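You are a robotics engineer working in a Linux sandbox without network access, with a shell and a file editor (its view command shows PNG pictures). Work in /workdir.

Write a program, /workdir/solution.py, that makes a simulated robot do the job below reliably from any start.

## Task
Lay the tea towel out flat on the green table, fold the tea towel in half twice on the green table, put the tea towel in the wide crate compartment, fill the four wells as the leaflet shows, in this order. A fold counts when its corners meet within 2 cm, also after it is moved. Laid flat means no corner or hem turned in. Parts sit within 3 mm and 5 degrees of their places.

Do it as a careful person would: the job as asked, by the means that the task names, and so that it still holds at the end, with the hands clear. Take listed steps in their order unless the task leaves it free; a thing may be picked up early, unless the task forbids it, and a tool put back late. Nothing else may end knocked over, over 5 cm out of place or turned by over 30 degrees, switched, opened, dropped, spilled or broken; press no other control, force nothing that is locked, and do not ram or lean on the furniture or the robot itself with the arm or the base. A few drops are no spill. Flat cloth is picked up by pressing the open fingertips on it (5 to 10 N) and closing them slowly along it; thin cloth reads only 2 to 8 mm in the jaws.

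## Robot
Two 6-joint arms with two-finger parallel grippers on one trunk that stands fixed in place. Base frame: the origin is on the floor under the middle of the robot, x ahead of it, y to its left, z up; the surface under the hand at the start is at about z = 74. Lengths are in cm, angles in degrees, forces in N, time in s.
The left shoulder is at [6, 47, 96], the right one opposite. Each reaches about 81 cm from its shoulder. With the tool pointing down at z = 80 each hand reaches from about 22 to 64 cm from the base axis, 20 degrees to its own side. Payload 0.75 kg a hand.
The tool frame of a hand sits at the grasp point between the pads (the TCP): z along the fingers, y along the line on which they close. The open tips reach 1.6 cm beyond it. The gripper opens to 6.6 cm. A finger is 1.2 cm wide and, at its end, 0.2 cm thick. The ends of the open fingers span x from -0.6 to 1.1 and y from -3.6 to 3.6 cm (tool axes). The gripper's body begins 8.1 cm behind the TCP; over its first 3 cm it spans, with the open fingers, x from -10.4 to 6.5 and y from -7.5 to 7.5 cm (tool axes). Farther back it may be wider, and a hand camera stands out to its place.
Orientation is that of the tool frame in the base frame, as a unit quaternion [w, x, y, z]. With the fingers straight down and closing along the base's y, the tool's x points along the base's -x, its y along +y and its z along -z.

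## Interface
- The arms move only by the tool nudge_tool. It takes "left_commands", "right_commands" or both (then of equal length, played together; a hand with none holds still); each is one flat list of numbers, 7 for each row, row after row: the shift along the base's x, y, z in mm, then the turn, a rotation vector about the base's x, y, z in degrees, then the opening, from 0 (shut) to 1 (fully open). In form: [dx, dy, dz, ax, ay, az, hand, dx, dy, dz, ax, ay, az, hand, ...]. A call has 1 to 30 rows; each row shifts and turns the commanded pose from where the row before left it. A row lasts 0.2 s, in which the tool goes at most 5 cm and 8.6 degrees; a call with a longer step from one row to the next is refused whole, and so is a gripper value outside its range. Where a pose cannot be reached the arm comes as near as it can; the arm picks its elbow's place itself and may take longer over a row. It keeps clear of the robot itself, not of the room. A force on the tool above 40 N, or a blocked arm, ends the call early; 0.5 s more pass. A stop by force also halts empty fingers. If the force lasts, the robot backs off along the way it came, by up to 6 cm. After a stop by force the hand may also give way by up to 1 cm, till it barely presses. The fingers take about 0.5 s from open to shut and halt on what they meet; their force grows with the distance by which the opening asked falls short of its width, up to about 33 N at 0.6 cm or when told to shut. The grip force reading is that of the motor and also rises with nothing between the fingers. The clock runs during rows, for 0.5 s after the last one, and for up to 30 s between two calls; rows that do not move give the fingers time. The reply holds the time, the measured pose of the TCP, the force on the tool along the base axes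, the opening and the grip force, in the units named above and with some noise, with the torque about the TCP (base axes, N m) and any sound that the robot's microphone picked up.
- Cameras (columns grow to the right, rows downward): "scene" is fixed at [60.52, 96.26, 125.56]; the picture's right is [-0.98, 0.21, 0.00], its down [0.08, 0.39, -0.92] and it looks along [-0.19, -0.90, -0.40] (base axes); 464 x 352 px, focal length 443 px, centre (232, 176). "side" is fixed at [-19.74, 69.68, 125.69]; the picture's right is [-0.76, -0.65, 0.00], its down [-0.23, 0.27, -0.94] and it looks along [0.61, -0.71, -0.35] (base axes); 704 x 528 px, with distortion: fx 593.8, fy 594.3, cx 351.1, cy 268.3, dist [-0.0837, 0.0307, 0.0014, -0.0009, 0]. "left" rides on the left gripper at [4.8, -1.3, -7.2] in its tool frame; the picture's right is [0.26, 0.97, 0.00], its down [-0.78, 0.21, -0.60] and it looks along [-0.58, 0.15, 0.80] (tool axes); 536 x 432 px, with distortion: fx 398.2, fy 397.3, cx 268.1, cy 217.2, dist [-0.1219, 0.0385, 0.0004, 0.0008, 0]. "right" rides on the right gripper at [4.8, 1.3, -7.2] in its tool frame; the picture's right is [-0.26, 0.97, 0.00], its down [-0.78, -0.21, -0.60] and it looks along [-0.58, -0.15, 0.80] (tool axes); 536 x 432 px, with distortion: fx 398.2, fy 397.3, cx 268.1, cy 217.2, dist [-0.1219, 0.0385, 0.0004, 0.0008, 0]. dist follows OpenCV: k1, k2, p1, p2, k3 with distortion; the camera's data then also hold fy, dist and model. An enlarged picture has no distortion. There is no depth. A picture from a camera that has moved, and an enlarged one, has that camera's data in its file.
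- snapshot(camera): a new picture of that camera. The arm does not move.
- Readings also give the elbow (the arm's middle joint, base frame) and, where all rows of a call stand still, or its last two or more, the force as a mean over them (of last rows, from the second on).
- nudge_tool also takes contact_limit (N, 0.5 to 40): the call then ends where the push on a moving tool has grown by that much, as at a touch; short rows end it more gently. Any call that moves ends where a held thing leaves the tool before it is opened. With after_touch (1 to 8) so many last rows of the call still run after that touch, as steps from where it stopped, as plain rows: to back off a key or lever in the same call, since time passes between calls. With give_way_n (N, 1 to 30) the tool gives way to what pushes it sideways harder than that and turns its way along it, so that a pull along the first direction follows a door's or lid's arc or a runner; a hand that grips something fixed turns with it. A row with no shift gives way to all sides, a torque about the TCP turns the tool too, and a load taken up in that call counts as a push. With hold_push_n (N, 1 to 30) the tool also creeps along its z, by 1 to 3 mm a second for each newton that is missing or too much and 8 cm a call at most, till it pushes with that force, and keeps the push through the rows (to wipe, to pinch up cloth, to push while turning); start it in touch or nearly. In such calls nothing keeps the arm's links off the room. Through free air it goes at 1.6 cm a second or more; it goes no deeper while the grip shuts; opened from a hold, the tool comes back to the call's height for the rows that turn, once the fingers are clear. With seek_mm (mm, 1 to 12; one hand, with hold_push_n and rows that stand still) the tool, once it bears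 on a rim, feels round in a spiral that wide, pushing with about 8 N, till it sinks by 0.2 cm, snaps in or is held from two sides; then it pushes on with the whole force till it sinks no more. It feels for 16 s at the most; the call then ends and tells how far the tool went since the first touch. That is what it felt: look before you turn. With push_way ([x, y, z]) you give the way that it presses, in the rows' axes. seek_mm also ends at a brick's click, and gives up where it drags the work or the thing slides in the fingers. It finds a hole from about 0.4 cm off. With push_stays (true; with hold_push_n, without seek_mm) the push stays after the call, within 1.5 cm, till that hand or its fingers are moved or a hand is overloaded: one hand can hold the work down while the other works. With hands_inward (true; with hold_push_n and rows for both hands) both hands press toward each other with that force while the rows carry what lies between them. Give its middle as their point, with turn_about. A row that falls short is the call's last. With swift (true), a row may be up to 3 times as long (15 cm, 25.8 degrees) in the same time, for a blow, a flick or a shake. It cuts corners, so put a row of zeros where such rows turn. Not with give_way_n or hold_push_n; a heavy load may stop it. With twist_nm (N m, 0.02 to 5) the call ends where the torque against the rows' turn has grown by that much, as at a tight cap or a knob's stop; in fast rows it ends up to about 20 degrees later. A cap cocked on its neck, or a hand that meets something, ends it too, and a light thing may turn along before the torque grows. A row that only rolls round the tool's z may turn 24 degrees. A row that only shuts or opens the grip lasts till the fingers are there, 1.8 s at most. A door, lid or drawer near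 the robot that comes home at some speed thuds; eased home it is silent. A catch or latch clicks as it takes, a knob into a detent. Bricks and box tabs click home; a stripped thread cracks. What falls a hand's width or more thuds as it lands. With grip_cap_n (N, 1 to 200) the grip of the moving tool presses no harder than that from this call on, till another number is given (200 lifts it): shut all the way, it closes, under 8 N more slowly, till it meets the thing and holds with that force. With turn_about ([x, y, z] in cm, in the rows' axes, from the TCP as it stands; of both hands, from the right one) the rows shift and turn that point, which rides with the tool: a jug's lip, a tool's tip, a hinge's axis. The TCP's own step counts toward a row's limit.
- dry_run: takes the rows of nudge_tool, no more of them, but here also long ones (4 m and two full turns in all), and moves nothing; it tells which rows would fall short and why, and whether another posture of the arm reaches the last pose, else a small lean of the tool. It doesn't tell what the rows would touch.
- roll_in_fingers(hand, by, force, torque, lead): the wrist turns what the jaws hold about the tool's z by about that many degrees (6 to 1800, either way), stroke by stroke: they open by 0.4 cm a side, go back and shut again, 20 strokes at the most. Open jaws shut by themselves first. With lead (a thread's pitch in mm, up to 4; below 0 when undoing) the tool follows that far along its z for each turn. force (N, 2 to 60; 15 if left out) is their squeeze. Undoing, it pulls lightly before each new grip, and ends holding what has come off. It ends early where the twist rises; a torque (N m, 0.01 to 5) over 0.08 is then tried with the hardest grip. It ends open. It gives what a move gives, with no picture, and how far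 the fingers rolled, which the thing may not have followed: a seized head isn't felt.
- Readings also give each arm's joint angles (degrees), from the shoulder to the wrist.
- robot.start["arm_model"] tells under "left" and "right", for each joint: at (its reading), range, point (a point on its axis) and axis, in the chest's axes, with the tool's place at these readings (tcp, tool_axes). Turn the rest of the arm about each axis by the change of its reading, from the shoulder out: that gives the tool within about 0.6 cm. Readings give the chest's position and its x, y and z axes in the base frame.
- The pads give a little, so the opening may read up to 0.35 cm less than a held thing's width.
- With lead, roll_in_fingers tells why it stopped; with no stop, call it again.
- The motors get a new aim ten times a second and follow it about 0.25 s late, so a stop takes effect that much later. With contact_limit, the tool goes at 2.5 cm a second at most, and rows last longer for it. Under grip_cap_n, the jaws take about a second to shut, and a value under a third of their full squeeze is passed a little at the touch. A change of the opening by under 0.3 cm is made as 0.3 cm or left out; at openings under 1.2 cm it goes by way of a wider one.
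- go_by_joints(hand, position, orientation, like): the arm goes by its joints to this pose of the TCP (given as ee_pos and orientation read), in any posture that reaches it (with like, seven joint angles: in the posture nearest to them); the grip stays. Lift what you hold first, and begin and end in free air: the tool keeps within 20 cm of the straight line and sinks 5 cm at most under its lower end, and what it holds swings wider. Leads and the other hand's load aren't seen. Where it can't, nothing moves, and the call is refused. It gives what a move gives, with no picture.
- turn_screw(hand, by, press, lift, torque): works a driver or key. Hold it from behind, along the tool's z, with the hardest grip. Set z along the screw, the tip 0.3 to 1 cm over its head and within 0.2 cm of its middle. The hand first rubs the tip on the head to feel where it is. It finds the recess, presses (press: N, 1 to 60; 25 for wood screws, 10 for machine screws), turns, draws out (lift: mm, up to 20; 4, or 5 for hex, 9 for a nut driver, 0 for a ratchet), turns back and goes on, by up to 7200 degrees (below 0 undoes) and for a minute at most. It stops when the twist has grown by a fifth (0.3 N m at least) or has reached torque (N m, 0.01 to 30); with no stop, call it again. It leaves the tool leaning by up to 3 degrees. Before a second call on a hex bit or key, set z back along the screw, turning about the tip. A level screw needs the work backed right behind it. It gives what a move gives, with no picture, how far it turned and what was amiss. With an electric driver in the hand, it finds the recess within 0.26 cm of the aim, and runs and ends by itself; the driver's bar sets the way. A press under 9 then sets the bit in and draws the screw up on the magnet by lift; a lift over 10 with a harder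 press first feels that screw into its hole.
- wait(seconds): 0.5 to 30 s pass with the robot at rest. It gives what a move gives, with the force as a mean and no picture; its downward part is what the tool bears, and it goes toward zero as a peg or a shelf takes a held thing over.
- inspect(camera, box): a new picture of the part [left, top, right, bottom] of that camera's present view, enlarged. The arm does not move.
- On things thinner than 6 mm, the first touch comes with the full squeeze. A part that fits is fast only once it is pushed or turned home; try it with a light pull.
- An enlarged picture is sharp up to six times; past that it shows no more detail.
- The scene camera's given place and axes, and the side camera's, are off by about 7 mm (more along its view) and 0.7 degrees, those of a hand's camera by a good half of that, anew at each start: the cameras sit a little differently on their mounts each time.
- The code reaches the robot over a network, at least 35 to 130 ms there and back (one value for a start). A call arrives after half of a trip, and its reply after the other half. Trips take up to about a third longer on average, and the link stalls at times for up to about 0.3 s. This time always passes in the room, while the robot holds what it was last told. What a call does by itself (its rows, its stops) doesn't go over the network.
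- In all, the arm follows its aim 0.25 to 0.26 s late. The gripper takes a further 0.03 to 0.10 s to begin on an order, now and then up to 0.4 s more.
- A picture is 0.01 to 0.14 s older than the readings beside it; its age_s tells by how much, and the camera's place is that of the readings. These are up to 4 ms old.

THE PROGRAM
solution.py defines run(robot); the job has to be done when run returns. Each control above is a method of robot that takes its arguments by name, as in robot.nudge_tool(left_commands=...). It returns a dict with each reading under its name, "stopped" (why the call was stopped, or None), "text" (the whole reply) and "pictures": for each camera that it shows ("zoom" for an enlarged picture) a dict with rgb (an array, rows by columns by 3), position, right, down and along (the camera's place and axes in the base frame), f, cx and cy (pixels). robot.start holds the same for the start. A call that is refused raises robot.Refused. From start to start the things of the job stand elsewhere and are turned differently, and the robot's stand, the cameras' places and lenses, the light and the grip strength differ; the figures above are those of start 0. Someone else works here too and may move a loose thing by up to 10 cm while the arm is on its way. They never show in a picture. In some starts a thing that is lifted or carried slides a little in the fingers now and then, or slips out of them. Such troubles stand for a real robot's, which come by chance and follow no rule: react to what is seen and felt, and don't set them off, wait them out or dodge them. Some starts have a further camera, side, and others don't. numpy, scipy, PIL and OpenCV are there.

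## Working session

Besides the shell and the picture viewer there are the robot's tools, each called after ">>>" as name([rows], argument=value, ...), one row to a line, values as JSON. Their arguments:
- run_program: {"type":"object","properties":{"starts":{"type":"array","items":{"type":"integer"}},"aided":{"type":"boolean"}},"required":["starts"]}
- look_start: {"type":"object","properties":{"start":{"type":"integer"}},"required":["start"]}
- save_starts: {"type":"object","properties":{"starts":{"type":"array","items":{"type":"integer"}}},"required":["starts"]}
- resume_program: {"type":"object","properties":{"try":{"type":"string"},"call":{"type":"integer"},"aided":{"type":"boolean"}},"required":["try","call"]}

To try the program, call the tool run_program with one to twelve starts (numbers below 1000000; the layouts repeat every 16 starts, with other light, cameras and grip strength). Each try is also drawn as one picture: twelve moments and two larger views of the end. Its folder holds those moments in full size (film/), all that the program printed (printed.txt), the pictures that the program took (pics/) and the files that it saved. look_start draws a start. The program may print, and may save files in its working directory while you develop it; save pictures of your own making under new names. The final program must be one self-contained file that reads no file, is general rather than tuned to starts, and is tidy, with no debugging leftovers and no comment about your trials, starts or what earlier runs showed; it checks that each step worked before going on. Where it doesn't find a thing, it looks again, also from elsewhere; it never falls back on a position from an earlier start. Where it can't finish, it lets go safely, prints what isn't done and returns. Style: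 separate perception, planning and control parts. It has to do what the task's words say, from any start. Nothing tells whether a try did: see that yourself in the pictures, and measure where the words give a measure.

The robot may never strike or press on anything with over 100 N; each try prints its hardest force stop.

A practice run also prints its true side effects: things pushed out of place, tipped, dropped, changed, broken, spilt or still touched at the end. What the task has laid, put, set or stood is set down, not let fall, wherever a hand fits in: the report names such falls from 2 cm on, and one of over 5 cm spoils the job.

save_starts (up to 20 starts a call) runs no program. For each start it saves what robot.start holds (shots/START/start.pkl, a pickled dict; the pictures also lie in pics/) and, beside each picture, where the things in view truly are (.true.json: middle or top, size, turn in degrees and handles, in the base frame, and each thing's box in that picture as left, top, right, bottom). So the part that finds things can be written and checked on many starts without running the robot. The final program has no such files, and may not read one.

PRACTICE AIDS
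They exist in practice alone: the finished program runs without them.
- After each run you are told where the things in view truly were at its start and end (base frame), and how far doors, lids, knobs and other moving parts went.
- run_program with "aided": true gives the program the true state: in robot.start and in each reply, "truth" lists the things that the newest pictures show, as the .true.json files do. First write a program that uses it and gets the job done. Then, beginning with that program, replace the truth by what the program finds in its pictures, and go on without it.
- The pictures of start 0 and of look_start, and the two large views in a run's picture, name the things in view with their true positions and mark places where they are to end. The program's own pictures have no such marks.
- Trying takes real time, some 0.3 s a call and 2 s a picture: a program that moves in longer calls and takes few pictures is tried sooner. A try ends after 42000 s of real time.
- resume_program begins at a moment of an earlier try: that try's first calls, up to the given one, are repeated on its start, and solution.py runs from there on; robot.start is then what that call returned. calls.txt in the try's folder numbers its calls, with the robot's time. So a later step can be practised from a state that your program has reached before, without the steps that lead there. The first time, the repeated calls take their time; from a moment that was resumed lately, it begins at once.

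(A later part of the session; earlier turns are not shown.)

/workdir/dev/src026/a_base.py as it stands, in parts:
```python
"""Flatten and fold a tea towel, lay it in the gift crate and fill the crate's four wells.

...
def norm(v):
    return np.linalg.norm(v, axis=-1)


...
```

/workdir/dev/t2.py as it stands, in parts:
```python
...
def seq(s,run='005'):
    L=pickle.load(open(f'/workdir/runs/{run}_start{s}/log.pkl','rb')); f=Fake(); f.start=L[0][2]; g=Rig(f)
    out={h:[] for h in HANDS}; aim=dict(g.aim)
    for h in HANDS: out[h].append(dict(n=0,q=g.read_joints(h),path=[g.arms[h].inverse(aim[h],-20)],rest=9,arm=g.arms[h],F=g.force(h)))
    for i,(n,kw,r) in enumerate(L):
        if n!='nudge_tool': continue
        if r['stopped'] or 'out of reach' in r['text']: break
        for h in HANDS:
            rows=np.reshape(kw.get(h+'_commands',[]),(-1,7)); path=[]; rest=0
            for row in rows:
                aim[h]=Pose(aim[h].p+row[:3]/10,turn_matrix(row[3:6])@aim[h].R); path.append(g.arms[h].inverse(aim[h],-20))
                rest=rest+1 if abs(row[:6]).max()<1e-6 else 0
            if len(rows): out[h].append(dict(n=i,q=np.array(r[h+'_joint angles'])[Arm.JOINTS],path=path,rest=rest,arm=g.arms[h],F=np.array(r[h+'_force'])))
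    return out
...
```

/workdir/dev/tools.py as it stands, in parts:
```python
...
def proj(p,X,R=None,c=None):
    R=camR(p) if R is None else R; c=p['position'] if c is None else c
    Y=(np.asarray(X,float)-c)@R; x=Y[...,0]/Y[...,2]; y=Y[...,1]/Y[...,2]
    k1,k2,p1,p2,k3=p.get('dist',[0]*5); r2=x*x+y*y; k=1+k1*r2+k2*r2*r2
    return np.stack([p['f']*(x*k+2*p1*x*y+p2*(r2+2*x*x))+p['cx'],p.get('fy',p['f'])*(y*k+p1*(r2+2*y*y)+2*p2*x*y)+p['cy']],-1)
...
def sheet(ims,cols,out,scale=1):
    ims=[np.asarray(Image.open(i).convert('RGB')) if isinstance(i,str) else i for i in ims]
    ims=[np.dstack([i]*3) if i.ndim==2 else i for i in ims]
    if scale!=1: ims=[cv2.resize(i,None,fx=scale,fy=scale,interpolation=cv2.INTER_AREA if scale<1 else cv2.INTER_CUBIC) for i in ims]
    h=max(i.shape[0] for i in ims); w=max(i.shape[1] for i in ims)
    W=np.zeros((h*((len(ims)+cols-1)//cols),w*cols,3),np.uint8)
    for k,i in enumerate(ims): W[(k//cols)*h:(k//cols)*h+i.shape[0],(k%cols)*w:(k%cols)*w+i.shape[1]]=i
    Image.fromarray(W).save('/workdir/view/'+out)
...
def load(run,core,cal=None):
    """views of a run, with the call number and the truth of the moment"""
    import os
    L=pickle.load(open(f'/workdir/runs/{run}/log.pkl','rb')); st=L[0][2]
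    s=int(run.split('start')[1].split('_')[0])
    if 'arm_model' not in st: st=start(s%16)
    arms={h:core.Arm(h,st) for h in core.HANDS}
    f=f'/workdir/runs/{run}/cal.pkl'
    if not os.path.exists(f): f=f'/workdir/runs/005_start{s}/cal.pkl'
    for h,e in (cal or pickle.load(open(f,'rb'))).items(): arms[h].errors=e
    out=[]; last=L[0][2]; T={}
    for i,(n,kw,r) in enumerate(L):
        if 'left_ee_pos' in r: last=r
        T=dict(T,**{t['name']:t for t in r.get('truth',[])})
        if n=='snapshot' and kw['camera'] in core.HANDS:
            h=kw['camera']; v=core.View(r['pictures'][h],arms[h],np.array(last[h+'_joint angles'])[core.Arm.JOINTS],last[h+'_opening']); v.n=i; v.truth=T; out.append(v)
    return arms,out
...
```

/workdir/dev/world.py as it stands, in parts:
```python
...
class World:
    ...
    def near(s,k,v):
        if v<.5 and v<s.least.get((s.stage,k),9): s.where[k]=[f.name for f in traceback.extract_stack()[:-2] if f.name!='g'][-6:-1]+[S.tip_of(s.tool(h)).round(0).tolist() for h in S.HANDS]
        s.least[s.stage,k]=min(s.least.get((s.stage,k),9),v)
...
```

View /workdir/view/a.png

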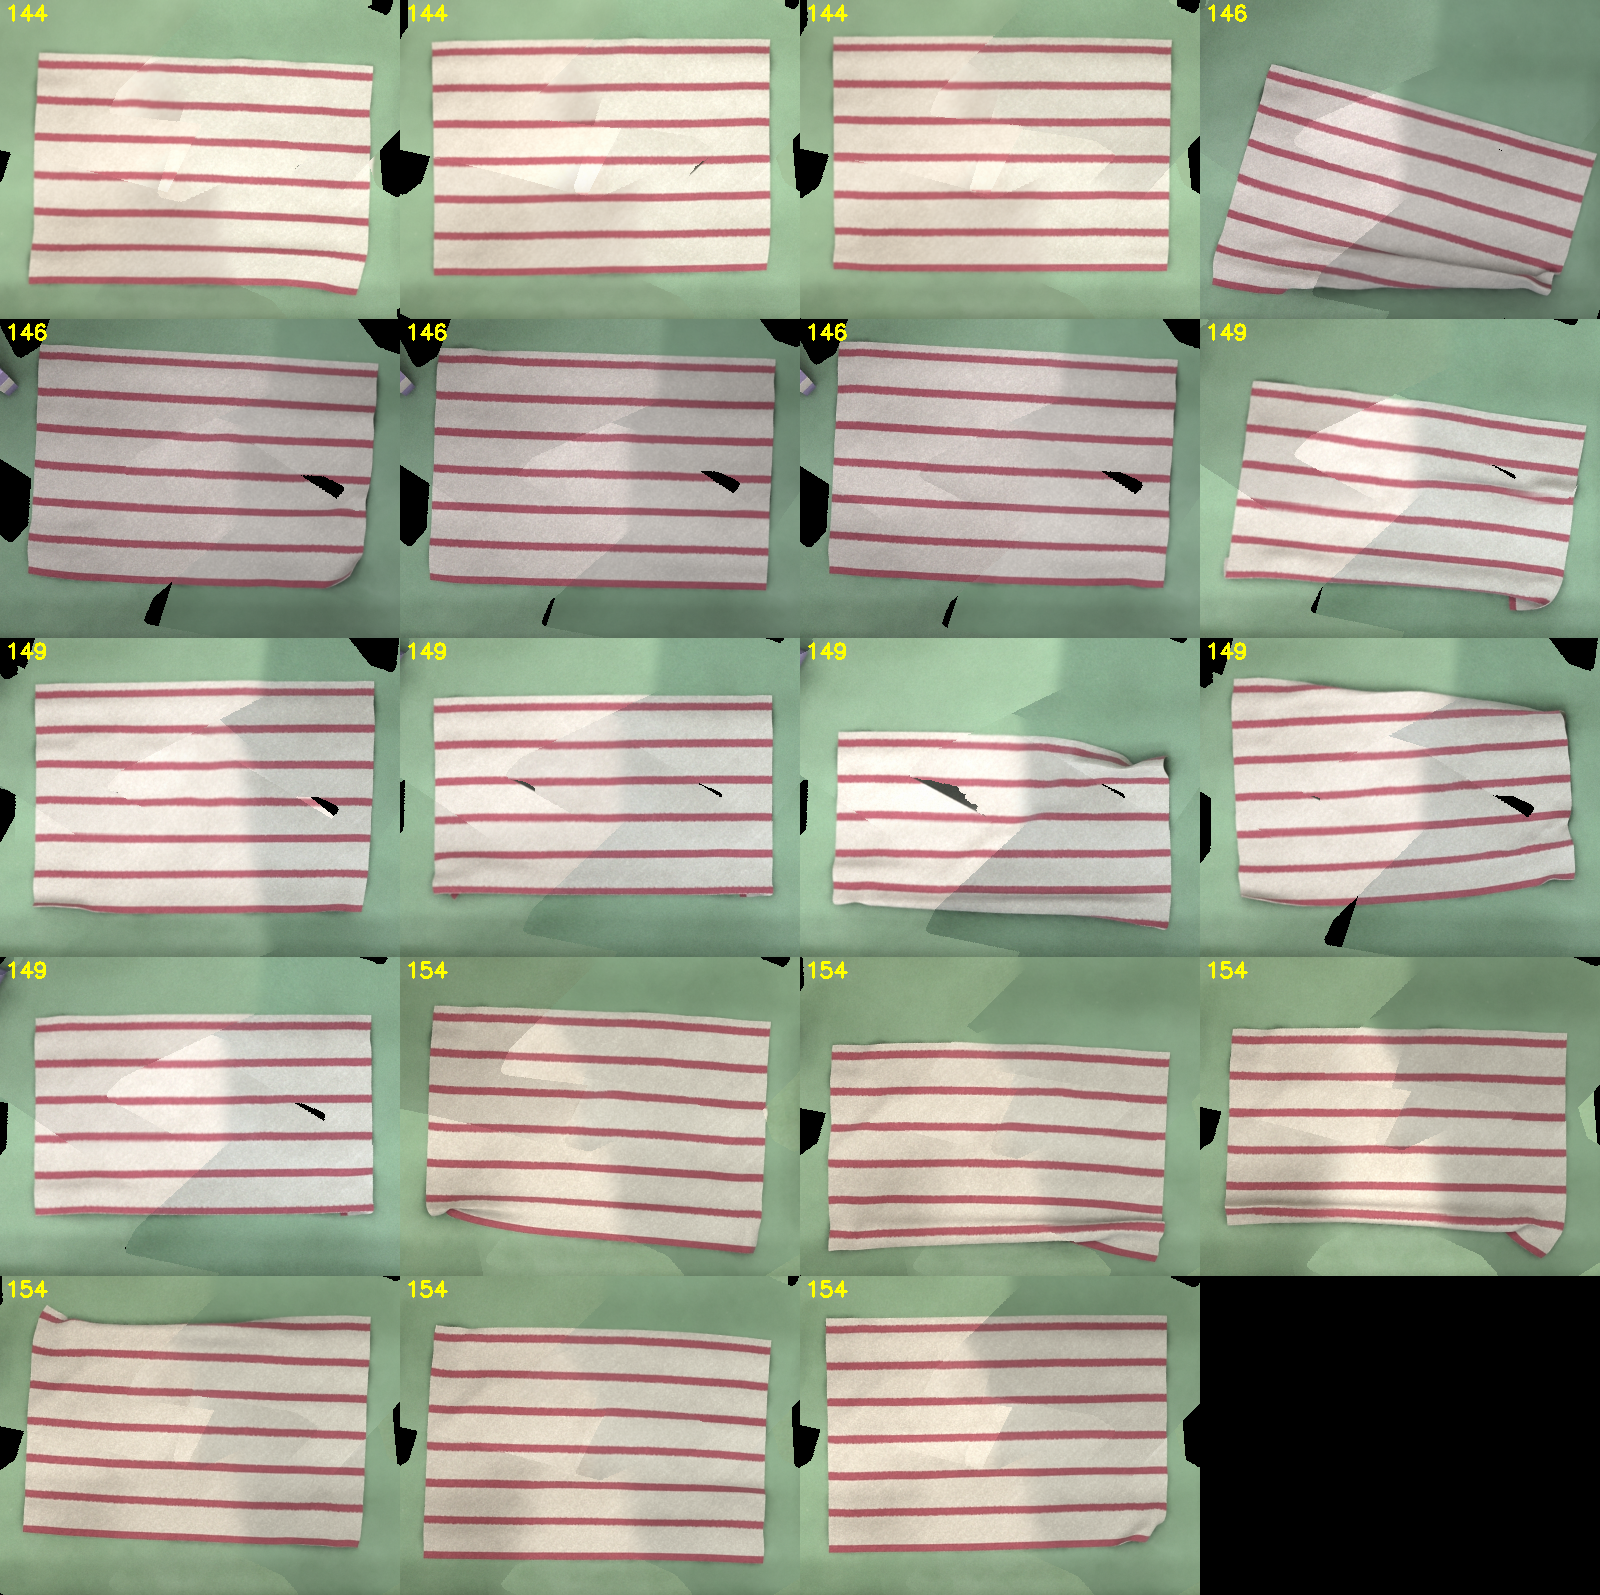

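```bash
cd /workdir/dev; for s in 144 145 146 147 148 149 150 151 153 154 157 158; do echo -n "$s $(stat -c %y ../runs/026_start$s/dev.txt | cut -c12-19) $(grep -oE '^\[[0-9]+ [0-9]+s [0-9]+r\]' ../runs/026_start$s/dev.txt | tail -1); "; done; echo; cat > k2.py <<'E'
import sys,re,ast,numpy as np
run=sys.argv[1]
for s in sys.argv[2:]:
    L=open(f'/workdir/runs/{run}_start{s}/dev.txt').read().splitlines(); pin=None; kind='heap'; ops=[]
    for i,l in enumerate(L):
        if 'UNFOLD' in l: kind='unfold'
        m=re.search(r'\] pinched open (\S+) top (\S+) (\[\[.*\]\])',l)
        if m: pin=np.array(ast.literal_eval(m.group(3)))
        m=re.search(r'\] held [lr] tip \[(.*?)\].* op (\S+)',l)
        if m: ops=(ops+[(np.array(m.group(1).split(),float),float(m.group(2)))])[-2:]
        m=re.search(r'\] held open (\S+) top (\S+) (\[\[.*\]\])',l)
        if m: H=np.array(ast.literal_eval(m.group(3))); n=int(l[1:].split()[0])
        m=re.search(r'\] ironed open (\S+) top (\S+) (\[\[.*\]\])',l)
        if m and len(ops)==2 and ops[0][0][1]>ops[1][0][1]+20:
            C=np.array(ast.literal_eval(m.group(3))); d=lambda a,b:np.linalg.norm(C[a]-C[b])
            ks=[np.argmin(np.linalg.norm(H-t,axis=1)) for t,_ in ops]
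            print(s,n,kind,'near' if ops[0][0][0]<43 else 'far ',ks,'op',[o for _,o in ops],'corner-tip',*[np.round((H[k]-t),1) for k,(t,_) in zip(ks,ops)],'open',m.group(1),'W L%.1f R%.1f'%(d(2,3),d(0,1)),'top',m.group(2)); kind='again'; ops=[]
E
python3 k2.py 026 144 145 146 147 149 150 151 153 154 157 158 | sed -E 's/np.int64\(([0-9])\)/\1/g; s/\[ +/[/g; s/ +/ /g'
```

```text
144 05:40:14 [443 625s 4478r]; 145 06:13:14 [653 902s 6498r]; 146 05:55:13 [477 685s 5418r]; 147 06:06:35 [523 740s 6100r]; 148 05:19:16 [260 409s 3221r]; 149 05:22:41 [312 447s 3429r]; 150 05:34:04 [433 561s 4148r]; 151 05:39:03 [475 622s 4407r]; 153 05:53:42 [531 730s 5287r]; 154 05:24:53 [384 517s 3596r]; 157 05:27:28 [346 507s 3753r]; 158 05:27:36 [402 523s 3721r]; 
144 117 heap near [2, 1] op [0.2, 0.22] corner-tip [-0.8 0.9 -2.6] [-1.9 -1.6 -2.8] open 0.97 W L31.1 R31.1 top 74.8
144 181 unfold near [2, 1] op [0.24, 0.24] corner-tip [-0.1 2.6 -2.9] [1. -1.5 -2.8] open 0.87 W L28.5 R22.3 top 75.6
144 217 again far [3, 0] op [0.24, 0.24] corner-tip [1.2 2.7 -1.7] [1.3 -2.1 -1.5] open 1.0 W L31.3 R31.1 top 74.6
144 276 unfold near [2, 1] op [0.24, 0.24] corner-tip [0.4 2.7 -2.9] [1.2 -1.6 -2.8] open 0.91 W L27.0 R28.4 top 75.5
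144 314 again far [3, 0] op [0.24, 0.2] corner-tip [1.2 2.5 -1.8] [2.1 -1.7 -1.3] open 1.0 W L31.2 R31.1 top 74.6
144 427 again far [0, 0] op [0.26, 0.92] corner-tip [-7.3 -22.1 -0.8] [8.8 -1.1 -1.4] open 0.23 W L2.2 R8.1 top 78.1
145 131 heap near [2, 1] op [0.2, 0.24] corner-tip [-0.1 1.7 -1.5] [-0.2 -1.5 -1.6] open 1.0 W L31.1 R31.4 top 74.8
145 199 unfold near [2, 0] op [0.34, 0.22] corner-tip [-1.3 3.4 1.4] [-0.1 -1.1 -0.2] open 0.47 W L4.3 R5.7 top 75.7
145 236 again near [2, 1] op [0.18, 0.22] corner-tip [0.1 3.5 1. ] [-1.4 -1.9 -1.3] open 0.98 W L30.7 R30.5 top 75.5
145 300 unfold near [2, 1] op [0.2, 0.18] corner-tip [-0.3 1.5 2.1] [-0.1 -0.5 -3. ] open 0.93 W L31.7 R22.0 top 76.8
145 337 again near [2, 1] op [0.22, 0.18] corner-tip [-0.3 3.2 -0.8] [2.3 -0.6 -2.8] open 0.82 W L27.7 R18.8 top 76.6
145 377 again far [3, 0] op [0.2, 0.22] corner-tip [1.6 3.2 -1.6] [1.8 -1.6 -0.4] open 0.99 W L31.1 R30.1 top 75.0
145 451 unfold near [2, 1] op [0.22, 0.18] corner-tip [-1.9 2. 0. ] [-0. -0.4 2.6] open 0.97 W L24.7 R31.2 top 75.8
145 488 again near [2, 1] op [0.2, 0.22] corner-tip [-1.5 3. -0. ] [-1.2 -1.6 -1.2] open 0.98 W L28.6 R31.2 top 76.5
145 525 again near [2, 1] op [0.22, 0.22] corner-tip [-1.4 2.7 -1.1] [-0.7 -1.7 -1.6] open 1.0 W L30.7 R31.2 top 75.2
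145 639 again far [1, 0] op [0.2, 0.28] corner-tip [4.3 -25.3 -0.6] [12.8 -4.8 -1.6] open 0.26 W L2.2 R4.4 top 78.3
146 120 heap near [2, 1] op [0.24, 0.22] corner-tip [-0.6 0.5 -2.1] [-1.2 3.7 -3. ] open 0.81 W L30.8 R20.6 top 77.2
146 155 again far [3, 0] op [0.22, 0.22] corner-tip [1.4 2.4 -1.6] [1.2 -2.3 -1.3] open 0.98 W L31.1 R29.5 top 77.0
146 217 unfold near [2, 1] op [0.22, 0.22] corner-tip [0.1 2.3 -2.9] [-0.9 -1.2 -3.1] open 0.89 W L22.3 R28.5 top 75.6
146 251 again far [3, 0] op [0.21, 0.22] corner-tip [0.7 2.7 -1.9] [1.2 -1.9 -1.3] open 0.98 W L31.3 R31.4 top 75.7
146 320 unfold near [2, 1] op [0.22, 0.19] corner-tip [0.7 2.3 -3. ] [0.2 -0.9 1.2] open 0.85 W L22.3 R29.8 top 75.7
146 355 again far [3, 0] op [0.21, 0.22] corner-tip [0.8 2.8 -1.6] [1.4 -1.9 -1.3] open 1.0 W L31.5 R31.0 top 74.7
146 463 again far [1, 0] op [0.19, 0.77] corner-tip [-1.1 -2.1 -1. ] [8.8 9.5 -1.3] open 0.29 W L14.8 R9.9 top 80.4
147 119 heap near [2, 1] op [0.18, 0.24] corner-tip [-0.8 0.8 -2.5] [-2.1 1.6 -3.4] open 0.71 W L26.1 R21.7 top 77.0
147 208 unfold near [2, 1] op [0.21, 0.24] corner-tip [-0.9 2. -0.5] [-0.8 -1.4 -1.6] open 0.97 W L29.2 R31.6 top 75.4
147 242 again near [2, 1] op [0.21, 0.24] corner-tip [-0.6 2.2 -1. ] [-1.5 -2.1 0.2] open 1.0 W L30.9 R31.5 top 74.9
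147 301 unfold near [2, 1] op [0.24, 0.33] corner-tip [-0.8 2. -1. ] [-2. -1.3 -2.4] open 0.57 W L29.1 R2.2 top 76.3
147 335 again near [2, 1] op [0.24, 0.21] corner-tip [-0.6 2.2 -1.2] [-0.9 -2.5 -1.6] open 0.99 W L31.2 R31.0 top 75.3
147 393 unfold near [2, 1] op [0.24, 0.18] corner-tip [-0.1 1.8 -2.4] [-1.8 -0.6 -1.9] open 0.88 W L25.8 R25.8 top 76.4
147 435 again near [2, 1] op [0.9, 0.21] corner-tip [0.8 1.4 1.2] [-2. 1.1 -1.9] open 0.86 W L24.3 R27.1 top 75.9
147 476 again near [2, 1] op [0.18, 0.18] corner-tip [3.5 2.3 -1.9] [-2.5 1.8 -2.1] open 0.78 W L18.9 R24.2 top 76.0
149 114 heap near [2, 1] op [0.22, 0.22] corner-tip [-1.2 2.6 -3.1] [-3.5 3.2 -2.9] open 0.81 W L25.5 R27.0 top 75.6
149 150 again far [3, 0] op [0.2, 0.24] corner-tip [-0. 2.7 -1.6] [0.8 -1.8 -1.4] open 0.99 W L30.7 R31.1 top 75.5
149 186 again near [2, 1] op [0.22, 0.2] corner-tip [-2.6 2.1 -2.7] [-2.3 -1.1 -2.7] open 0.85 W L27.3 R27.5 top 75.7
149 222 again near [2, 1] op [0.2, 0.22] corner-tip [-1.2 1.5 -3.4] [-1.6 2.3 -2.9] open 0.75 W L20.0 R23.3 top 77.0
149 256 again far [3, 0] op [0.22, 0.22] corner-tip [0.4 2.7 -1.7] [-2.6 -1.6 -2.9] open 0.89 W L29.9 R20.7 top 76.8
149 292 again near [2, 1] op [0.2, 0.22] corner-tip [-2.9 2.1 -2.1] [-3.7 0.7 -1.1] open 0.86 W L25.4 R27.4 top 75.5
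150 102 heap far [0, 2] op [0.34, 0.27] corner-tip [-0.2 3.3 -3. ] [1.3 -2.2 -1.3] open 0.51 W L30.4 R16.2 top 77.1
150 137 again far [0, 2] op [0.22, 0.21] corner-tip [-1.1 4.6 1.6] [-0.1 -1.5 1.7] open 0.48 W L28.3 R20.8 top 77.0
150 171 again near [0, 3] op [0.23, 0.22] corner-tip [-1.2 3. -1.6] [-1.6 -0.9 -1.9] open 0.79 W L31.2 R9.0 top 76.5
150 209 again near [0, 3] op [0.16, 0.21] corner-tip [-0.3 1.8 0.8] [-2.5 -1.7 -1.7] open 0.99 W L30.4 R31.0 top 75.6
150 273 unfold near [0, 3] op [0.2, 0.2] corner-tip [-0.4 2.3 -1.8] [-3.1 -0.1 0.1] open 0.88 W L31.2 R22.6 top 75.8
150 309 again far [1, 2] op [0.18, 0.2] corner-tip [2.3 0.7 -1.3] [1.6 -1.6 -1.3] open 0.97 W L30.9 R29.3 top 75.3
150 374 unfold near [0, 2] op [0.87, 0.27] corner-tip [-0.6 0.9 -0.2] [-0. -2.3 -1.8] open 0.51 W L6.2 R23.7 top 77.1
150 410 again near [0, 2] op [0.23, 0.26] corner-tip [-0.7 2.6 -1.7] [1.1 -3.1 -0.1] open 0.59 W L7.9 R28.7 top 77.5
151 135 heap near [2, 1] op [0.19, 0.22] corner-tip [0. 2.1 -1.9] [-0.9 -2. -1.4] open 0.98 W L28.2 R31.3 top 75.3
151 169 again far [3, 0] op [0.21, 0.22] corner-tip [2.9 1.7 -0.8] [0.9 -2.6 -1.3] open 0.84 W L23.8 R29.2 top 76.5
151 206 again near [2, 1] op [0.19, 0.19] corner-tip [-0.7 2.4 -0.9] [-0.9 -2.8 -1.2] open 0.99 W L31.1 R30.9 top 74.9
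151 271 unfold near [2, 1] op [0.22, 0.14] corner-tip [0.1 1.7 0. ] [-0.1 1. 0.4] open 0.97 W L31.2 R28.9 top 75.0
151 334 unfold near [2, 1] op [0.18, 0.22] corner-tip [0.1 1.6 1.2] [-0.3 0.6 -2.2] open 0.93 W L31.2 R24.9 top 76.1
151 372 again far [3, 0] op [0.22, 0.22] corner-tip [2.5 1.7 -1.5] [1.3 -2.4 -0.4] open 0.97 W L29.6 R27.2 top 75.7
151 408 again far [3, 0] op [0.22, 0.22] corner-tip [2.3 1.8 -2.2] [1.6 -2.3 1. ] open 0.98 W L31.2 R27.2 top 75.7
151 451 again far [3, 0] op [0.22, 0.22] corner-tip [1.2 1.6 -2.9] [1.3 -2.5 -0.4] open 0.92 W L31.2 R27.2 top 76.8
153 128 heap near [2, 1] op [0.2, 0.22] corner-tip [-0.9 0.6 -2.9] [-0.7 -1.7 -1.6] open 0.98 W L28.2 R31.5 top 75.5
153 163 again far [3, 0] op [0.22, 0.22] corner-tip [0.3 2.6 -1.5] [0.5 -2.5 -1.3] open 1.0 W L31.1 R31.2 top 74.8
153 232 unfold near [2, 1] op [0.26, 0.2] corner-tip [-0.8 2.1 -1.4] [-0.3 -1.1 -1.9] open 0.51 W L6.6 R18.2 top 78.5
153 272 again near [2, 1] op [0.2, 0.22] corner-tip [0.4 2.5 -2.1] [-0.6 -2.2 -1.6] open 0.92 W L24.4 R31.5 top 75.7
153 308 again far [3, 0] op [0.22, 0.22] corner-tip [0.8 2.5 -1.4] [1.2 -1.9 -1.3] open 1.0 W L31.3 R31.5 top 74.6
153 370 unfold near [2, 1] op [0.24, 0.22] corner-tip [-0.4 2.1 0.4] [-1.8 0.7 -1.7] open 0.95 W L31.4 R24.9 top 76.0
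153 407 again near [2, 1] op [0.2, 0.22] corner-tip [-1.7 1.9 -1.7] [-2. -2.1 -1.1] open 1.0 W L31.5 R31.4 top 74.5
153 517 again far [1, 3] op [0.26, 0.81] corner-tip [-4.5 -1.9 -0.8] [12.6 -2.3 -1.3] open 0.27 W L14.8 R9.7 top 81.0
154 118 heap near [2, 1] op [0.22, 0.19] corner-tip [0. -0.3 -2.5] [-1.5 -2.9 -3.4] open 0.96 W L27.1 R31.3 top 76.0
154 155 again near [2, 1] op [0.22, 0.22] corner-tip [0. 2.3 -2.8] [-2.3 -2.7 -2. ] open 0.86 W L25.3 R28.4 top 76.6
154 192 again near [2, 1] op [0.26, 0.26] corner-tip [1.8 1.8 -2.7] [-0.4 -2.4 -2.9] open 0.86 W L23.3 R30.6 top 76.2
154 227 again far [3, 0] op [0.22, 0.22] corner-tip [2.2 -0.4 -2.3] [1.7 -2.2 -1.4] open 0.94 W L30.8 R31.3 top 75.6
154 263 again near [2, 1] op [0.26, 0.26] corner-tip [-0.3 1.7 -1.8] [-0.7 -2.8 -1.5] open 0.98 W L31.5 R30.2 top 75.1
154 325 unfold near [2, 1] op [0.26, 0.26] corner-tip [0.2 1.6 -1.7] [-0.2 -1. -2.9] open 0.91 W L31.3 R23.2 top 76.1
154 362 again far [3, 0] op [0.26, 0.22] corner-tip [1.3 1.7 -1.1] [1. -2.9 -1.6] open 0.99 W L31.5 R29.2 top 75.5
157 134 heap near [2, 1] op [0.27, 0.36] corner-tip [-2.6 1.3 0.1] [-0.1 -0.2 -2. ] open 0.74 W L26.8 R20.3 top 77.6
157 173 again far [3, 0] op [0.21, 0.22] corner-tip [0.8 2.4 -1.4] [1.2 -2.2 -0.7] open 0.96 W L30.7 R27.7 top 76.0
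157 211 again far [3, 0] op [0.21, 0.24] corner-tip [1. 2.5 -1.5] [1.1 -2.2 -0.5] open 0.94 W L31.0 R25.5 top 75.9
157 248 again far [3, 0] op [0.22, 0.25] corner-tip [1.2 2.2 -1.4] [1.2 -2.2 -0.7] open 0.95 W L30.6 R27.2 top 75.8
157 285 again far [3, 0] op [0.22, 0.24] corner-tip [0.9 2.5 -1.5] [0.7 -2.3 -2.9] open 0.91 W L30.9 R29.0 top 76.0
157 322 again near [2, 1] op [0.22, 0.2] corner-tip [-0.6 2.1 0.9] [-2.5 -0.8 0.9] open 0.82 W L27.9 R24.5 top 76.3
158 130 heap near [2, 1] op [0.24, 0.24] corner-tip [0.7 -0.5 -3. ] [0.1 4.3 -3.1] open 0.9 W L23.9 R28.4 top 76.4
158 170 again far [3, 0] op [0.27, 0.24] corner-tip [2.3 2.3 -1.9] [0.9 -1.9 -1.7] open 0.86 W L29.1 R25.4 top 76.1
158 205 again near [2, 1] op [0.22, 0.24] corner-tip [-0.6 2.9 -1.6] [-1.4 -1.9 -1.4] open 0.99 W L31.0 R31.6 top 75.0
158 271 unfold near [2, 1] op [0.27, 0.3] corner-tip [-0.5 1.8 -0.2] [-1. -0.8 -1.2] open 0.59 W L29.0 R2.5 top 76.6
158 306 again near [2, 1] op [0.22, 0.49] corner-tip [-1.1 2.8 -1.2] [-1.8 -1.8 -0.7] open 0.56 W L30.6 R5.0 top 76.3
158 344 again near [2, 1] op [0.24, 0.43] corner-tip [-1.4 2.9 -1.3] [-1.4 -0.7 -1.7] open 0.57 W L30.8 R4.1 top 76.4
158 379 again near [2, 0] op [0.24, 0.49] corner-tip [0.9 3.2 0.3] [-0.8 -2.5 -0.5] open 0.56 W L27.8 R4.9 top 76.5
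```

```bash
cd /workdir/dev; cat > k3.py <<'E'
"""k3.py RUN start n0 n1 [start n0 n1..]: fixed camera pictures (cropped on the towel) and hand pictures in a call range"""
from tools import *
import sys
run=sys.argv[1]; A=sys.argv[3:]; cams=sys.argv[2].split(','); ims=[]
for s,a,b in zip(A[::3],A[1::3],A[2::3]):
    L=pickle.load(open(f'/workdir/runs/{run}_start{s}/log.pkl','rb'))
    for i in range(int(a),int(b)+1):
        n,kw,r=L[i]
        if n=='snapshot' and kw['camera'] in cams:
            p=r['pictures'][kw['camera']]; im=np.array(p['rgb'])
            if kw['camera'] in('scene','side'):
                T=[t for t in r['truth'] if t['name']=='tea towel'][0]; u=proj(p,T['centre']); w=p['f']*36/np.linalg.norm(np.array(T['centre'])-p['position'])
                M=np.array([[200/w,0,200-u[0]*200/w],[0,200/w,150-u[1]*200/w]]); im=cv2.warpAffine(im,M,(400,322),flags=cv2.INTER_CUBIC)
            else: im=cv2.resize(im,(400,322),interpolation=cv2.INTER_AREA)
            cv2.putText(im,f'{s} {i} {kw["camera"]}',(5,20),0,.6,(255,255,0),2); ims.append(im)
sheet(ims,4,'a.png'); print(len(ims))
E
sed -n '/^\[168 /,/^\[226 /p' ../runs/026_start144/dev.txt | cut -c1-170 | grep -v NOTE | head -50;  python3 k3.py 026 scene,side,left,right 144 172 190
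```

```text
[168 230s 1351r] MISMATCH 0.9433981132056587
[168 230s 1351r] UNFOLD
[168 230s 1351r] pinch [('l', array([40.66, 22.35]), -91, 0), ('r', array([ 40.41, -18.67]), 89, 0)]
[172 240s 1388r] level {'left': 0.3973871403258755, 'right': 0.11476333582530174}
[172 240s 1388r] pressed l tip [38.81 22.2  74.6 ] err [ 0.25 -0.18  0.4 ] op 4.17 F [-1.4  0.3 16.3]
[172 240s 1388r] pressed r tip [ 38.37 -18.68  74.32] err [ 0.06 -0.04  0.12] op 4.18 F [ 1.  -0.2 13.7]
[174 254s 1549r] pinched l tip [38.51 22.55 76.5 ] err [-0.06  0.18 -0.2 ] op 0.24 F [ 2.7 -2.  -4.6]
[174 254s 1549r] pinched r tip [ 38.   -18.8   76.46] err [-0.31 -0.16 -0.24] op 0.24 F [ 4.6  3.2 -4.5]
[177 254s 1554r] pinched open 0.47 top 77.7 [[34.4, -20.7, 74.1], [35.9, -20.1, 74.3], [36.3, 25.2, 74.5], [35.2, 24.7, 74.1]]
[180 263s 1622r] held l tip [33.67 22.17 77.04] err [ 0.17 -0.13  0.04] op 0.24 F [ 6.3 -5.1 -3.8]
[180 263s 1622r] held r tip [ 33.62 -18.71  76.92] err [ 0.12 -0.11 -0.08] op 0.24 F [ 6.8  5.4 -3.3]
[181 263s 1624r] held open 0.85 top 78.3 [[58.9, -20.9, 74.2], [34.6, -20.2, 74.1], [33.6, 24.8, 74.1], [58.9, 24.5, 74.2]]
[184 267s 1655r] level {'left': 0.33465445407524896, 'right': 0.15227028371894846}
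[184 267s 1655r] pressed l tip [33.44 22.1  74.53] err [-0.16 -0.2   0.33] op 0.24 F [-5.6  4.1 14.7]
[184 267s 1655r] pressed r tip [ 33.42 -18.36  74.35] err [-0.18  0.24  0.15] op 0.24 F [-6.  -4.1  8.3]
[189 271s 1696r] opened open 0.88 top 75.6 [[57.3, -19.9, 74.2], [34.8, -19.6, 74.2], [27.9, 25.1, 74.1], [56.4, 25.1, 74.2]]
[194 276s 1715r] ironed open 0.87 top 75.6 [[57.2, -19.9, 74.2], [34.9, -19.6, 74.2], [27.9, 25.1, 74.1], [56.4, 25.1, 74.2]]
[202 285s 1741r] seen [[30.1, -20.8], [57.0, -20.1], [56.2, 24.7], [26.0, 24.9]] L [44.87 45.84] W [26.93 30.25] rag 1.6 area 1267
[204 285s 1744r] is open 0.87 top 75.6 [[57.2, -19.9, 74.2], [34.9, -19.6, 74.2], [27.9, 25.1, 74.1], [56.4, 25.1, 74.2]]
[204 285s 1744r] STAGE flatten again
[204 285s 1744r] hem [array([56.35, 24.68]), array([ 56.98, -19.89])] 44.75 pull [-2.2 -4. ]
[204 285s 1744r] pinch [('l', array([50.83, 22.42]), -90, 0), ('r', array([ 51.39, -17.83]), 92, 0)]
[208 294s 1773r] level {'left': 0.302325297010654, 'right': 0.06224001820811509}
[208 294s 1773r] pressed l tip [53.23 22.38 74.5 ] err [ 0.3  -0.02  0.3 ] op 4.22 F [-8.1  4.7 11.4]
[208 294s 1773r] pressed r tip [ 53.6  -17.89  74.26] err [ 0.11 -0.16  0.06] op 4.18 F [-2.7 -1.4  9.7]
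[210 300s 1818r] pinched l tip [53.15 22.35 76.5 ] err [ 0.22 -0.05 -0.2 ] op 0.24 F [-1.  -0.4 -4.5]
[210 300s 1818r] pinched r tip [ 53.62 -17.98  76.4 ] err [ 0.14 -0.24 -0.3 ] op 0.24 F [ 1.5  1.9 -4.8]
[213 300s 1823r] pinched open 0.81 top 77.8 [[55.1, -20.0, 75.0], [36.2, -19.2, 74.1], [29.7, 25.2, 74.1], [54.1, 25.1, 74.7]]
[216 309s 1921r] held l tip [53.02 22.14 76.92] err [-0.08 -0.16 -0.08] op 0.24 F [-11.2   4.9   1.2]
[216 309s 1921r] held r tip [ 53.07 -18.69  76.97] err [-0.03 -0.09 -0.03] op 0.24 F [-11.7  -6.9   1.2]
[217 309s 1925r] held open 0.89 top 78.4 [[54.4, -20.8, 75.5], [27.0, -20.3, 74.1], [26.6, 24.9, 74.1], [54.2, 24.8, 75.2]]
[219 312s 1985r] level {'left': 0.349603521868147, 'right': 0.04063018804066587}
[219 312s 1985r] pressed l tip [53.3  22.21 74.55] err [ 0.3  -0.09  0.35] op 0.24 F [ 6.5 -3.8 11.1]
[219 312s 1985r] pressed r tip [ 53.12 -18.66  74.24] err [ 0.12 -0.06  0.04] op 0.24 F [7.4 3.  2. ]
[224 316s 2052r] opened open 1.0 top 74.7 [[60.1, -20.7, 74.1], [28.8, -20.4, 74.1], [28.0, 24.7, 74.1], [59.5, 25.0, 74.1]]
[229 321s 2077r] ironed open 1.0 top 74.6 [[59.9, -20.8, 74.1], [28.8, -20.4, 74.1], [28.0, 24.7, 74.1], [59.3, 25.1, 74.1]]
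[237 331s 2106r] seen [[28.5, -20.6], [59.9, -21.0], [59.4, 24.7], [27.8, 24.6]] L [45.7  45.21] W [31.38 31.57] rag 0.3 area 1452
[239 331s 2110r] is open 1.0 top 74.6 [[59.9, -20.8, 74.1], [28.8, -20.4, 74.1], [28.0, 24.7, 74.1], [59.3, 25.1, 74.1]]
[239 331s 2110r] DONE flatten again
[239 331s 2110r] CYCLE 1 width 4.2 inset 2.6 far 0
[239 331s 2110r] STAGE fold_lengthwise
[239 331s 2110r] pinch [('l', array([40.92, 22.02]), -89, 0), ('r', array([ 41.44, -18.24]), 91, 0)]
[242 339s 2136r] level {'left': 0.32550578533472674, 'right': 0.05702312832683276}
[242 339s 2136r] pressed l tip [43.28 21.98 74.52] err [ 0.26 -0.06  0.32] op 4.2 F [ 0.3 -1.5 15.3]
[242 339s 2136r] pressed r tip [ 43.6  -18.18  74.26] err [0.07 0.03 0.06] op 4.2 F [ 3.5  2.  10.7]
[246 344s 2204r] pinched l tip [42.92 22.19 76.48] err [-0.1   0.15 -0.22] op 0.24 F [ 4.1 -3.2 -4.2]
[246 344s 2204r] pinched r tip [ 43.42 -18.32  76.4 ] err [-0.12 -0.11 -0.3 ] op 0.2 F [ 5.6  3.3 -4.9]
[249 344s 2210r] pinched open 0.89 top 77.9 [[57.5, -20.8, 74.1], [30.6, -20.4, 74.1], [29.4, 24.7, 74.1], [56.9, 25.1, 74.2]]
[250 348s 2256r] hung l tip [28.1  21.88 91.29] err [ 0.1  -0.1  -0.21] op 0.24 F [ 6.3 -5.5  0. ]
[250 348s 2256r] hung r tip [ 28.07 -18.3   91.41] err [ 0.07 -0.02 -0.09] op 0.2 F [ 5.9  5.7 -0.5]
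7
```

```bash
cd /workdir/dev; python3 k3.py 026 scene,side,left,right 144 172 190 144 211 225 149 178 194
```

```text
20
```

View /workdir/view/a.png

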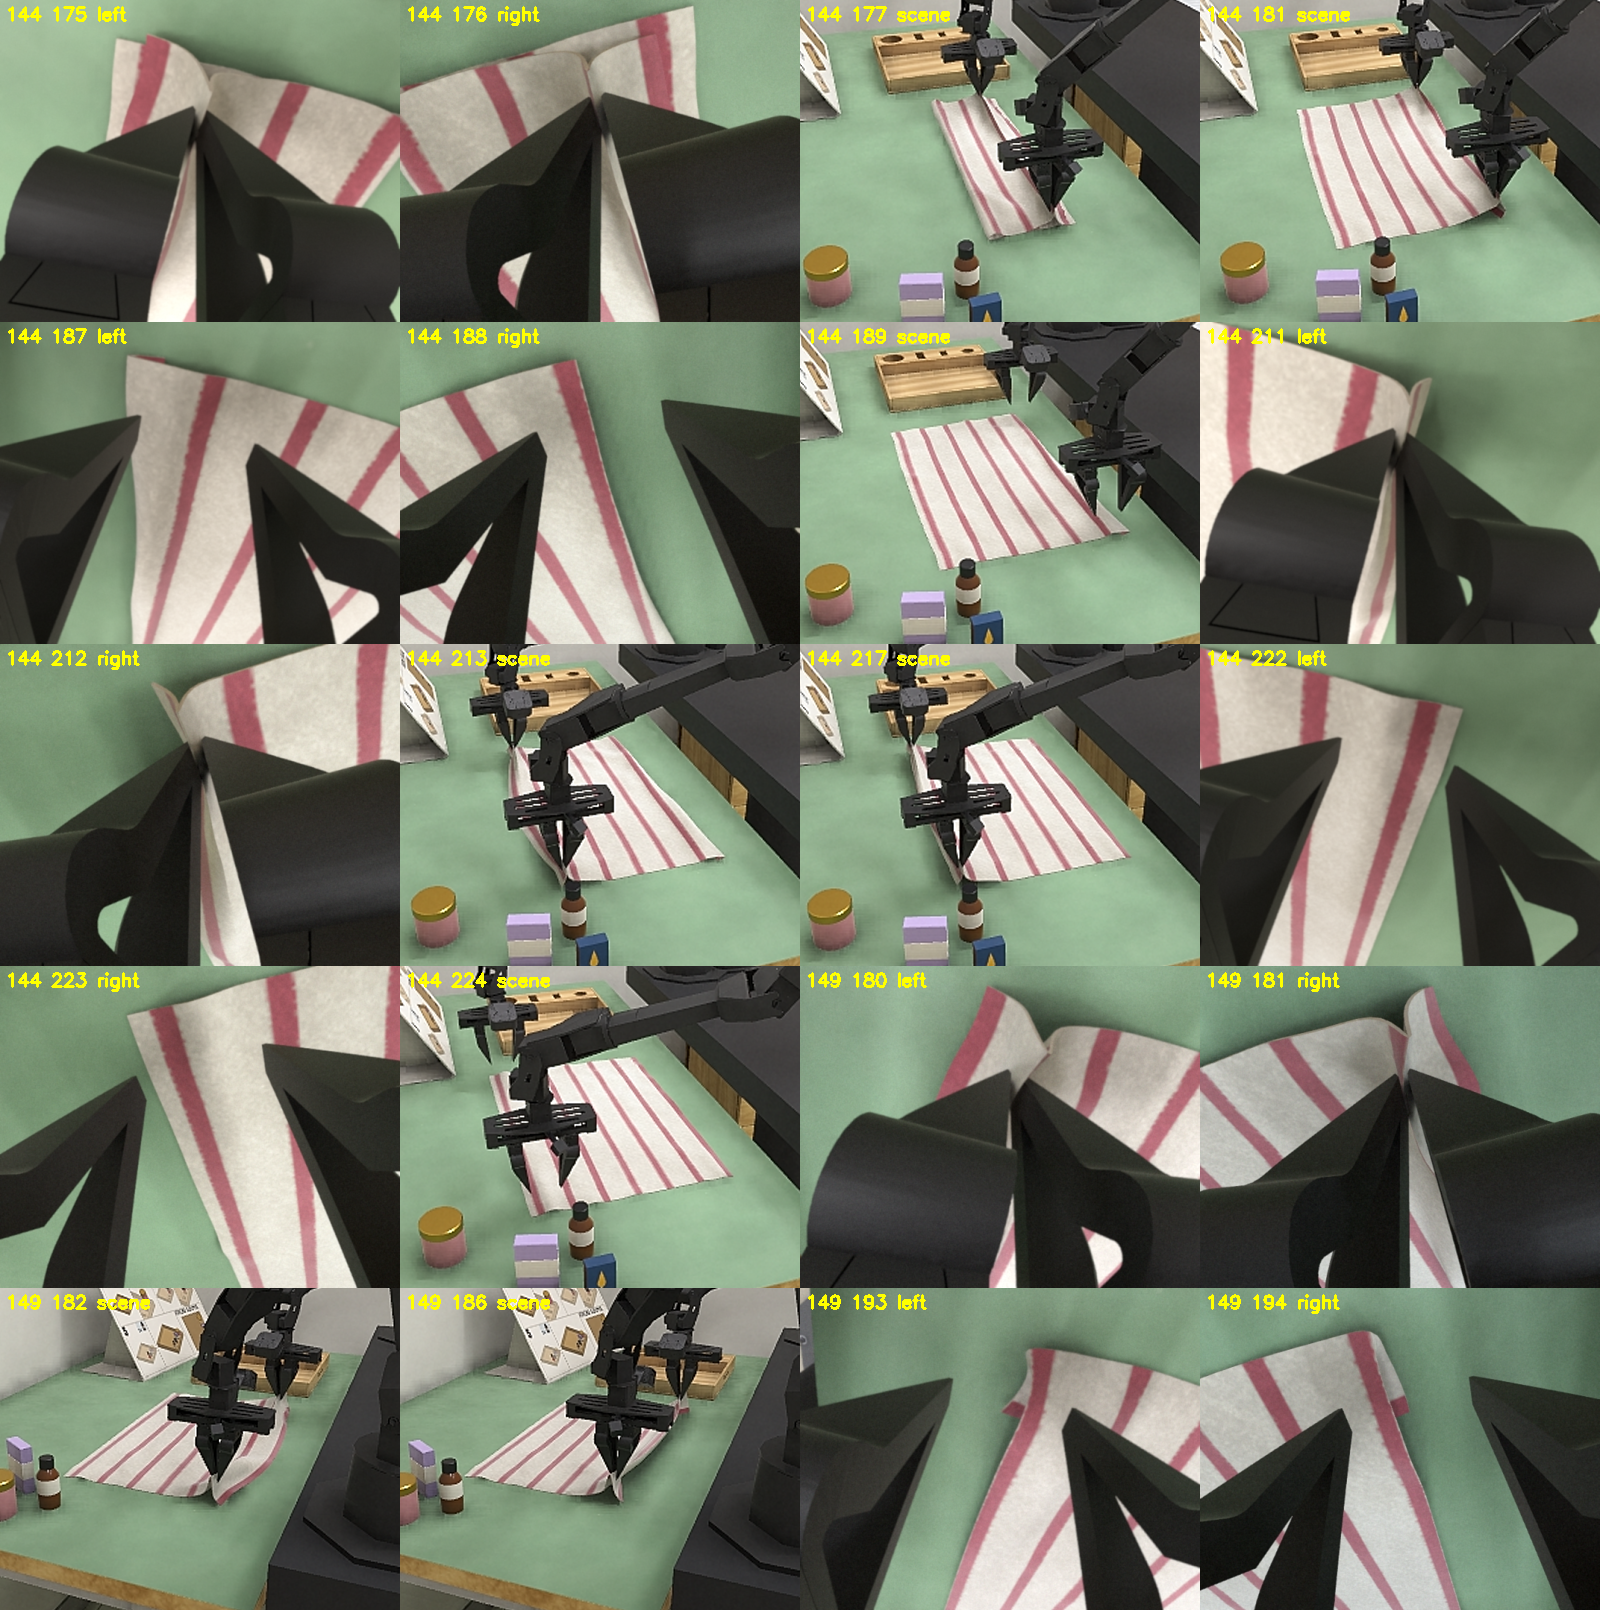

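```bash
cd /workdir/dev; cat > k4.py <<'E'
import sys,re,ast,numpy as np
np.set_printoptions(precision=1,suppress=True,linewidth=200)
run=sys.argv[1]
for s in sys.argv[2:]:
    L=open(f'/workdir/runs/{run}_start{s}/dev.txt').read().splitlines(); on=False
    for l in L:
        m=re.search(r'\] (\S+) open (\S+) top (\S+) (\[\[.*\]\])',l)
        if m: C=np.array(ast.literal_eval(m.group(4)))
        if 'CYCLE' in l: on=True; flat=C; cyc=l.split('] ')[1]; got={}; n=l[1:].split()[0]; tries=0
        if on and '] level' in l: tries+=1
        if on and m: got[m.group(1)]=C
        if on and 'MISMATCH' in l:
            on=False; near=np.argsort(flat[:,0])[:2]; out=[]
            for side in (1,-1):
                a=near[np.argmax(flat[near,1]*side)]; b={0:1,1:0,2:3,3:2}[a]; H=got['hung']; E=got['is']; P=got['pinched']
                out.append('drawn %.1f %.1f hung dz %4.1f end %s'%(P[a,0]-flat[a,0],flat[b,0]-P[b,0],H[a,2]-H[b,2],(E[a]-E[b])[:2]))
            print(s,n,cyc.replace('CYCLE ','').replace('width','w').replace('inset','i'),'t',tries,'|',' | '.join(out))
E
python3 k4.py 026 144 145 146 147 150 151 153 154 158
```

```text
144 141 0 w 3.4 i 1.4 far 0 t 1 | drawn 1.5 2.1 hung dz -0.1 end [-0.8  0.3] | drawn 1.4 2.5 hung dz -0.1 end [-0.2  0.9]
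144 239 1 w 4.2 i 2.6 far 0 t 1 | drawn 1.4 2.4 hung dz  0.1 end [-0.4  0.1] | drawn 1.8 2.4 hung dz  0.2 end [-0.3  0.8]
144 337 2 w 5.2 i 1.4 far 1 t 1 | drawn 1.1 2.5 hung dz  0.4 end [-0.3  0.3] | drawn 1.3 2.6 hung dz  0.2 end [-0.8  0.4]
145 153 0 w 4.2 i 2.6 far 0 t 1 | drawn 2.9 1.7 hung dz  4.5 end [3.9 1.3] | drawn 1.4 2.8 hung dz -0.4 end [-1.3  1.3]
145 260 1 w 5.2 i 1.4 far 1 t 1 | drawn 2.3 1.1 hung dz  3.3 end [3.1 1.6] | drawn 1.2 2.3 hung dz -1.1 end [-1.3  1.6]
145 401 2 w 3.4 i 2.6 far 1 t 2 | drawn 1.7 2.6 hung dz -0.3 end [-0.8 -0.7] | drawn 2.8 0.5 hung dz  3.1 end [ 3.  -0.1]
145 549 3 w 4.2 i 1.4 far 0 t 1 | drawn 3.1 1.5 hung dz  1.5 end [0.6 0.9] | drawn 1.5 3.1 hung dz  1.2 end [1.1 1. ]
146 176 0 w 5.2 i 1.4 far 1 t 1 | drawn 1.9 2.0 hung dz  0.4 end [-0.3  0.2] | drawn 1.6 1.5 hung dz  0.5 end [0.7 1.7]
146 272 1 w 3.4 i 2.6 far 1 t 2 | drawn 2.3 2.4 hung dz  0.5 end [-4.7  0.9] | drawn 3.2 1.1 hung dz  1.7 end [ 2.6 -0.2]
146 375 2 w 4.2 i 1.4 far 0 t 1 | drawn 2.0 2.3 hung dz  0.2 end [-0.5  0. ] | drawn 2.1 3.6 hung dz  1.6 end [0.6 0.5]
147 170 0 w 3.4 i 2.6 far 1 t 1 | drawn 1.3 1.8 hung dz -0.2 end [-0.9 -0.1] | drawn 1.3 2.1 hung dz  1.0 end [1.  1.3]
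147 263 1 w 4.2 i 1.4 far 0 t 1 | drawn 3.1 1.4 hung dz  2.0 end [1.1 1.1] | drawn 1.5 2.6 hung dz  0.0 end [-0.5  1. ]
147 357 2 w 5.2 i 2.6 far 0 t 1 | drawn 1.5 2.8 hung dz  0.0 end [-3.8  2.6] | drawn 1.5 2.5 hung dz -0.6 end [-1.5  0.1]
150 235 0 w 3.4 i 1.4 far 1 t 1 | drawn 1.0 3.0 hung dz -0.8 end [-2.   2.2] | drawn 1.1 2.4 hung dz  0.2 end [-0.7  0.3]
150 333 1 w 4.2 i 2.6 far 1 t 1 | drawn 3.0 2.6 hung dz  2.2 end [1.7 2.1] | drawn 1.7 2.4 hung dz -0.2 end [-1.2  0.9]
151 230 0 w 4.2 i 2.6 far 1 t 1 | drawn 3.4 1.7 hung dz  2.9 end [2.6 1. ] | drawn 2.4 1.8 hung dz  2.3 end [1.5 1.2]
151 293 1 w 5.2 i 1.4 far 0 t 1 | drawn 2.1 1.6 hung dz  3.3 end [3.2 1.6] | drawn 1.3 2.4 hung dz  0.8 end [0.1 2.1]
153 186 0 w 3.4 i 2.6 far 0 t 2 | drawn 1.9 2.7 hung dz  0.8 end [-1.8 -0.9] | drawn 2.9 0.1 hung dz  2.8 end [ 1.8 -0.7]
153 331 1 w 4.2 i 1.4 far 1 t 1 | drawn 3.0 1.2 hung dz  3.6 end [3.  1.1] | drawn 1.1 3.2 hung dz  0.0 end [-0.4  1.2]
153 430 2 w 5.2 i 2.6 far 1 t 1 | drawn 2.0 2.6 hung dz -0.1 end [-1.2  0.2] | drawn 0.8 3.3 hung dz -0.1 end [-1.   0.1]
154 285 0 w 4.2 i 1.4 far 1 t 1 | drawn 4.0 1.5 hung dz  1.5 end [1.5 1.1] | drawn 1.2 2.2 hung dz -0.1 end [-0.4  1.2]
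158 230 0 w 5.2 i 1.4 far 1 t 1 | drawn 3.2 1.1 hung dz  3.0 end [2.9 1.2] | drawn 2.1 2.8 hung dz  1.5 end [1.3 1.3]
```

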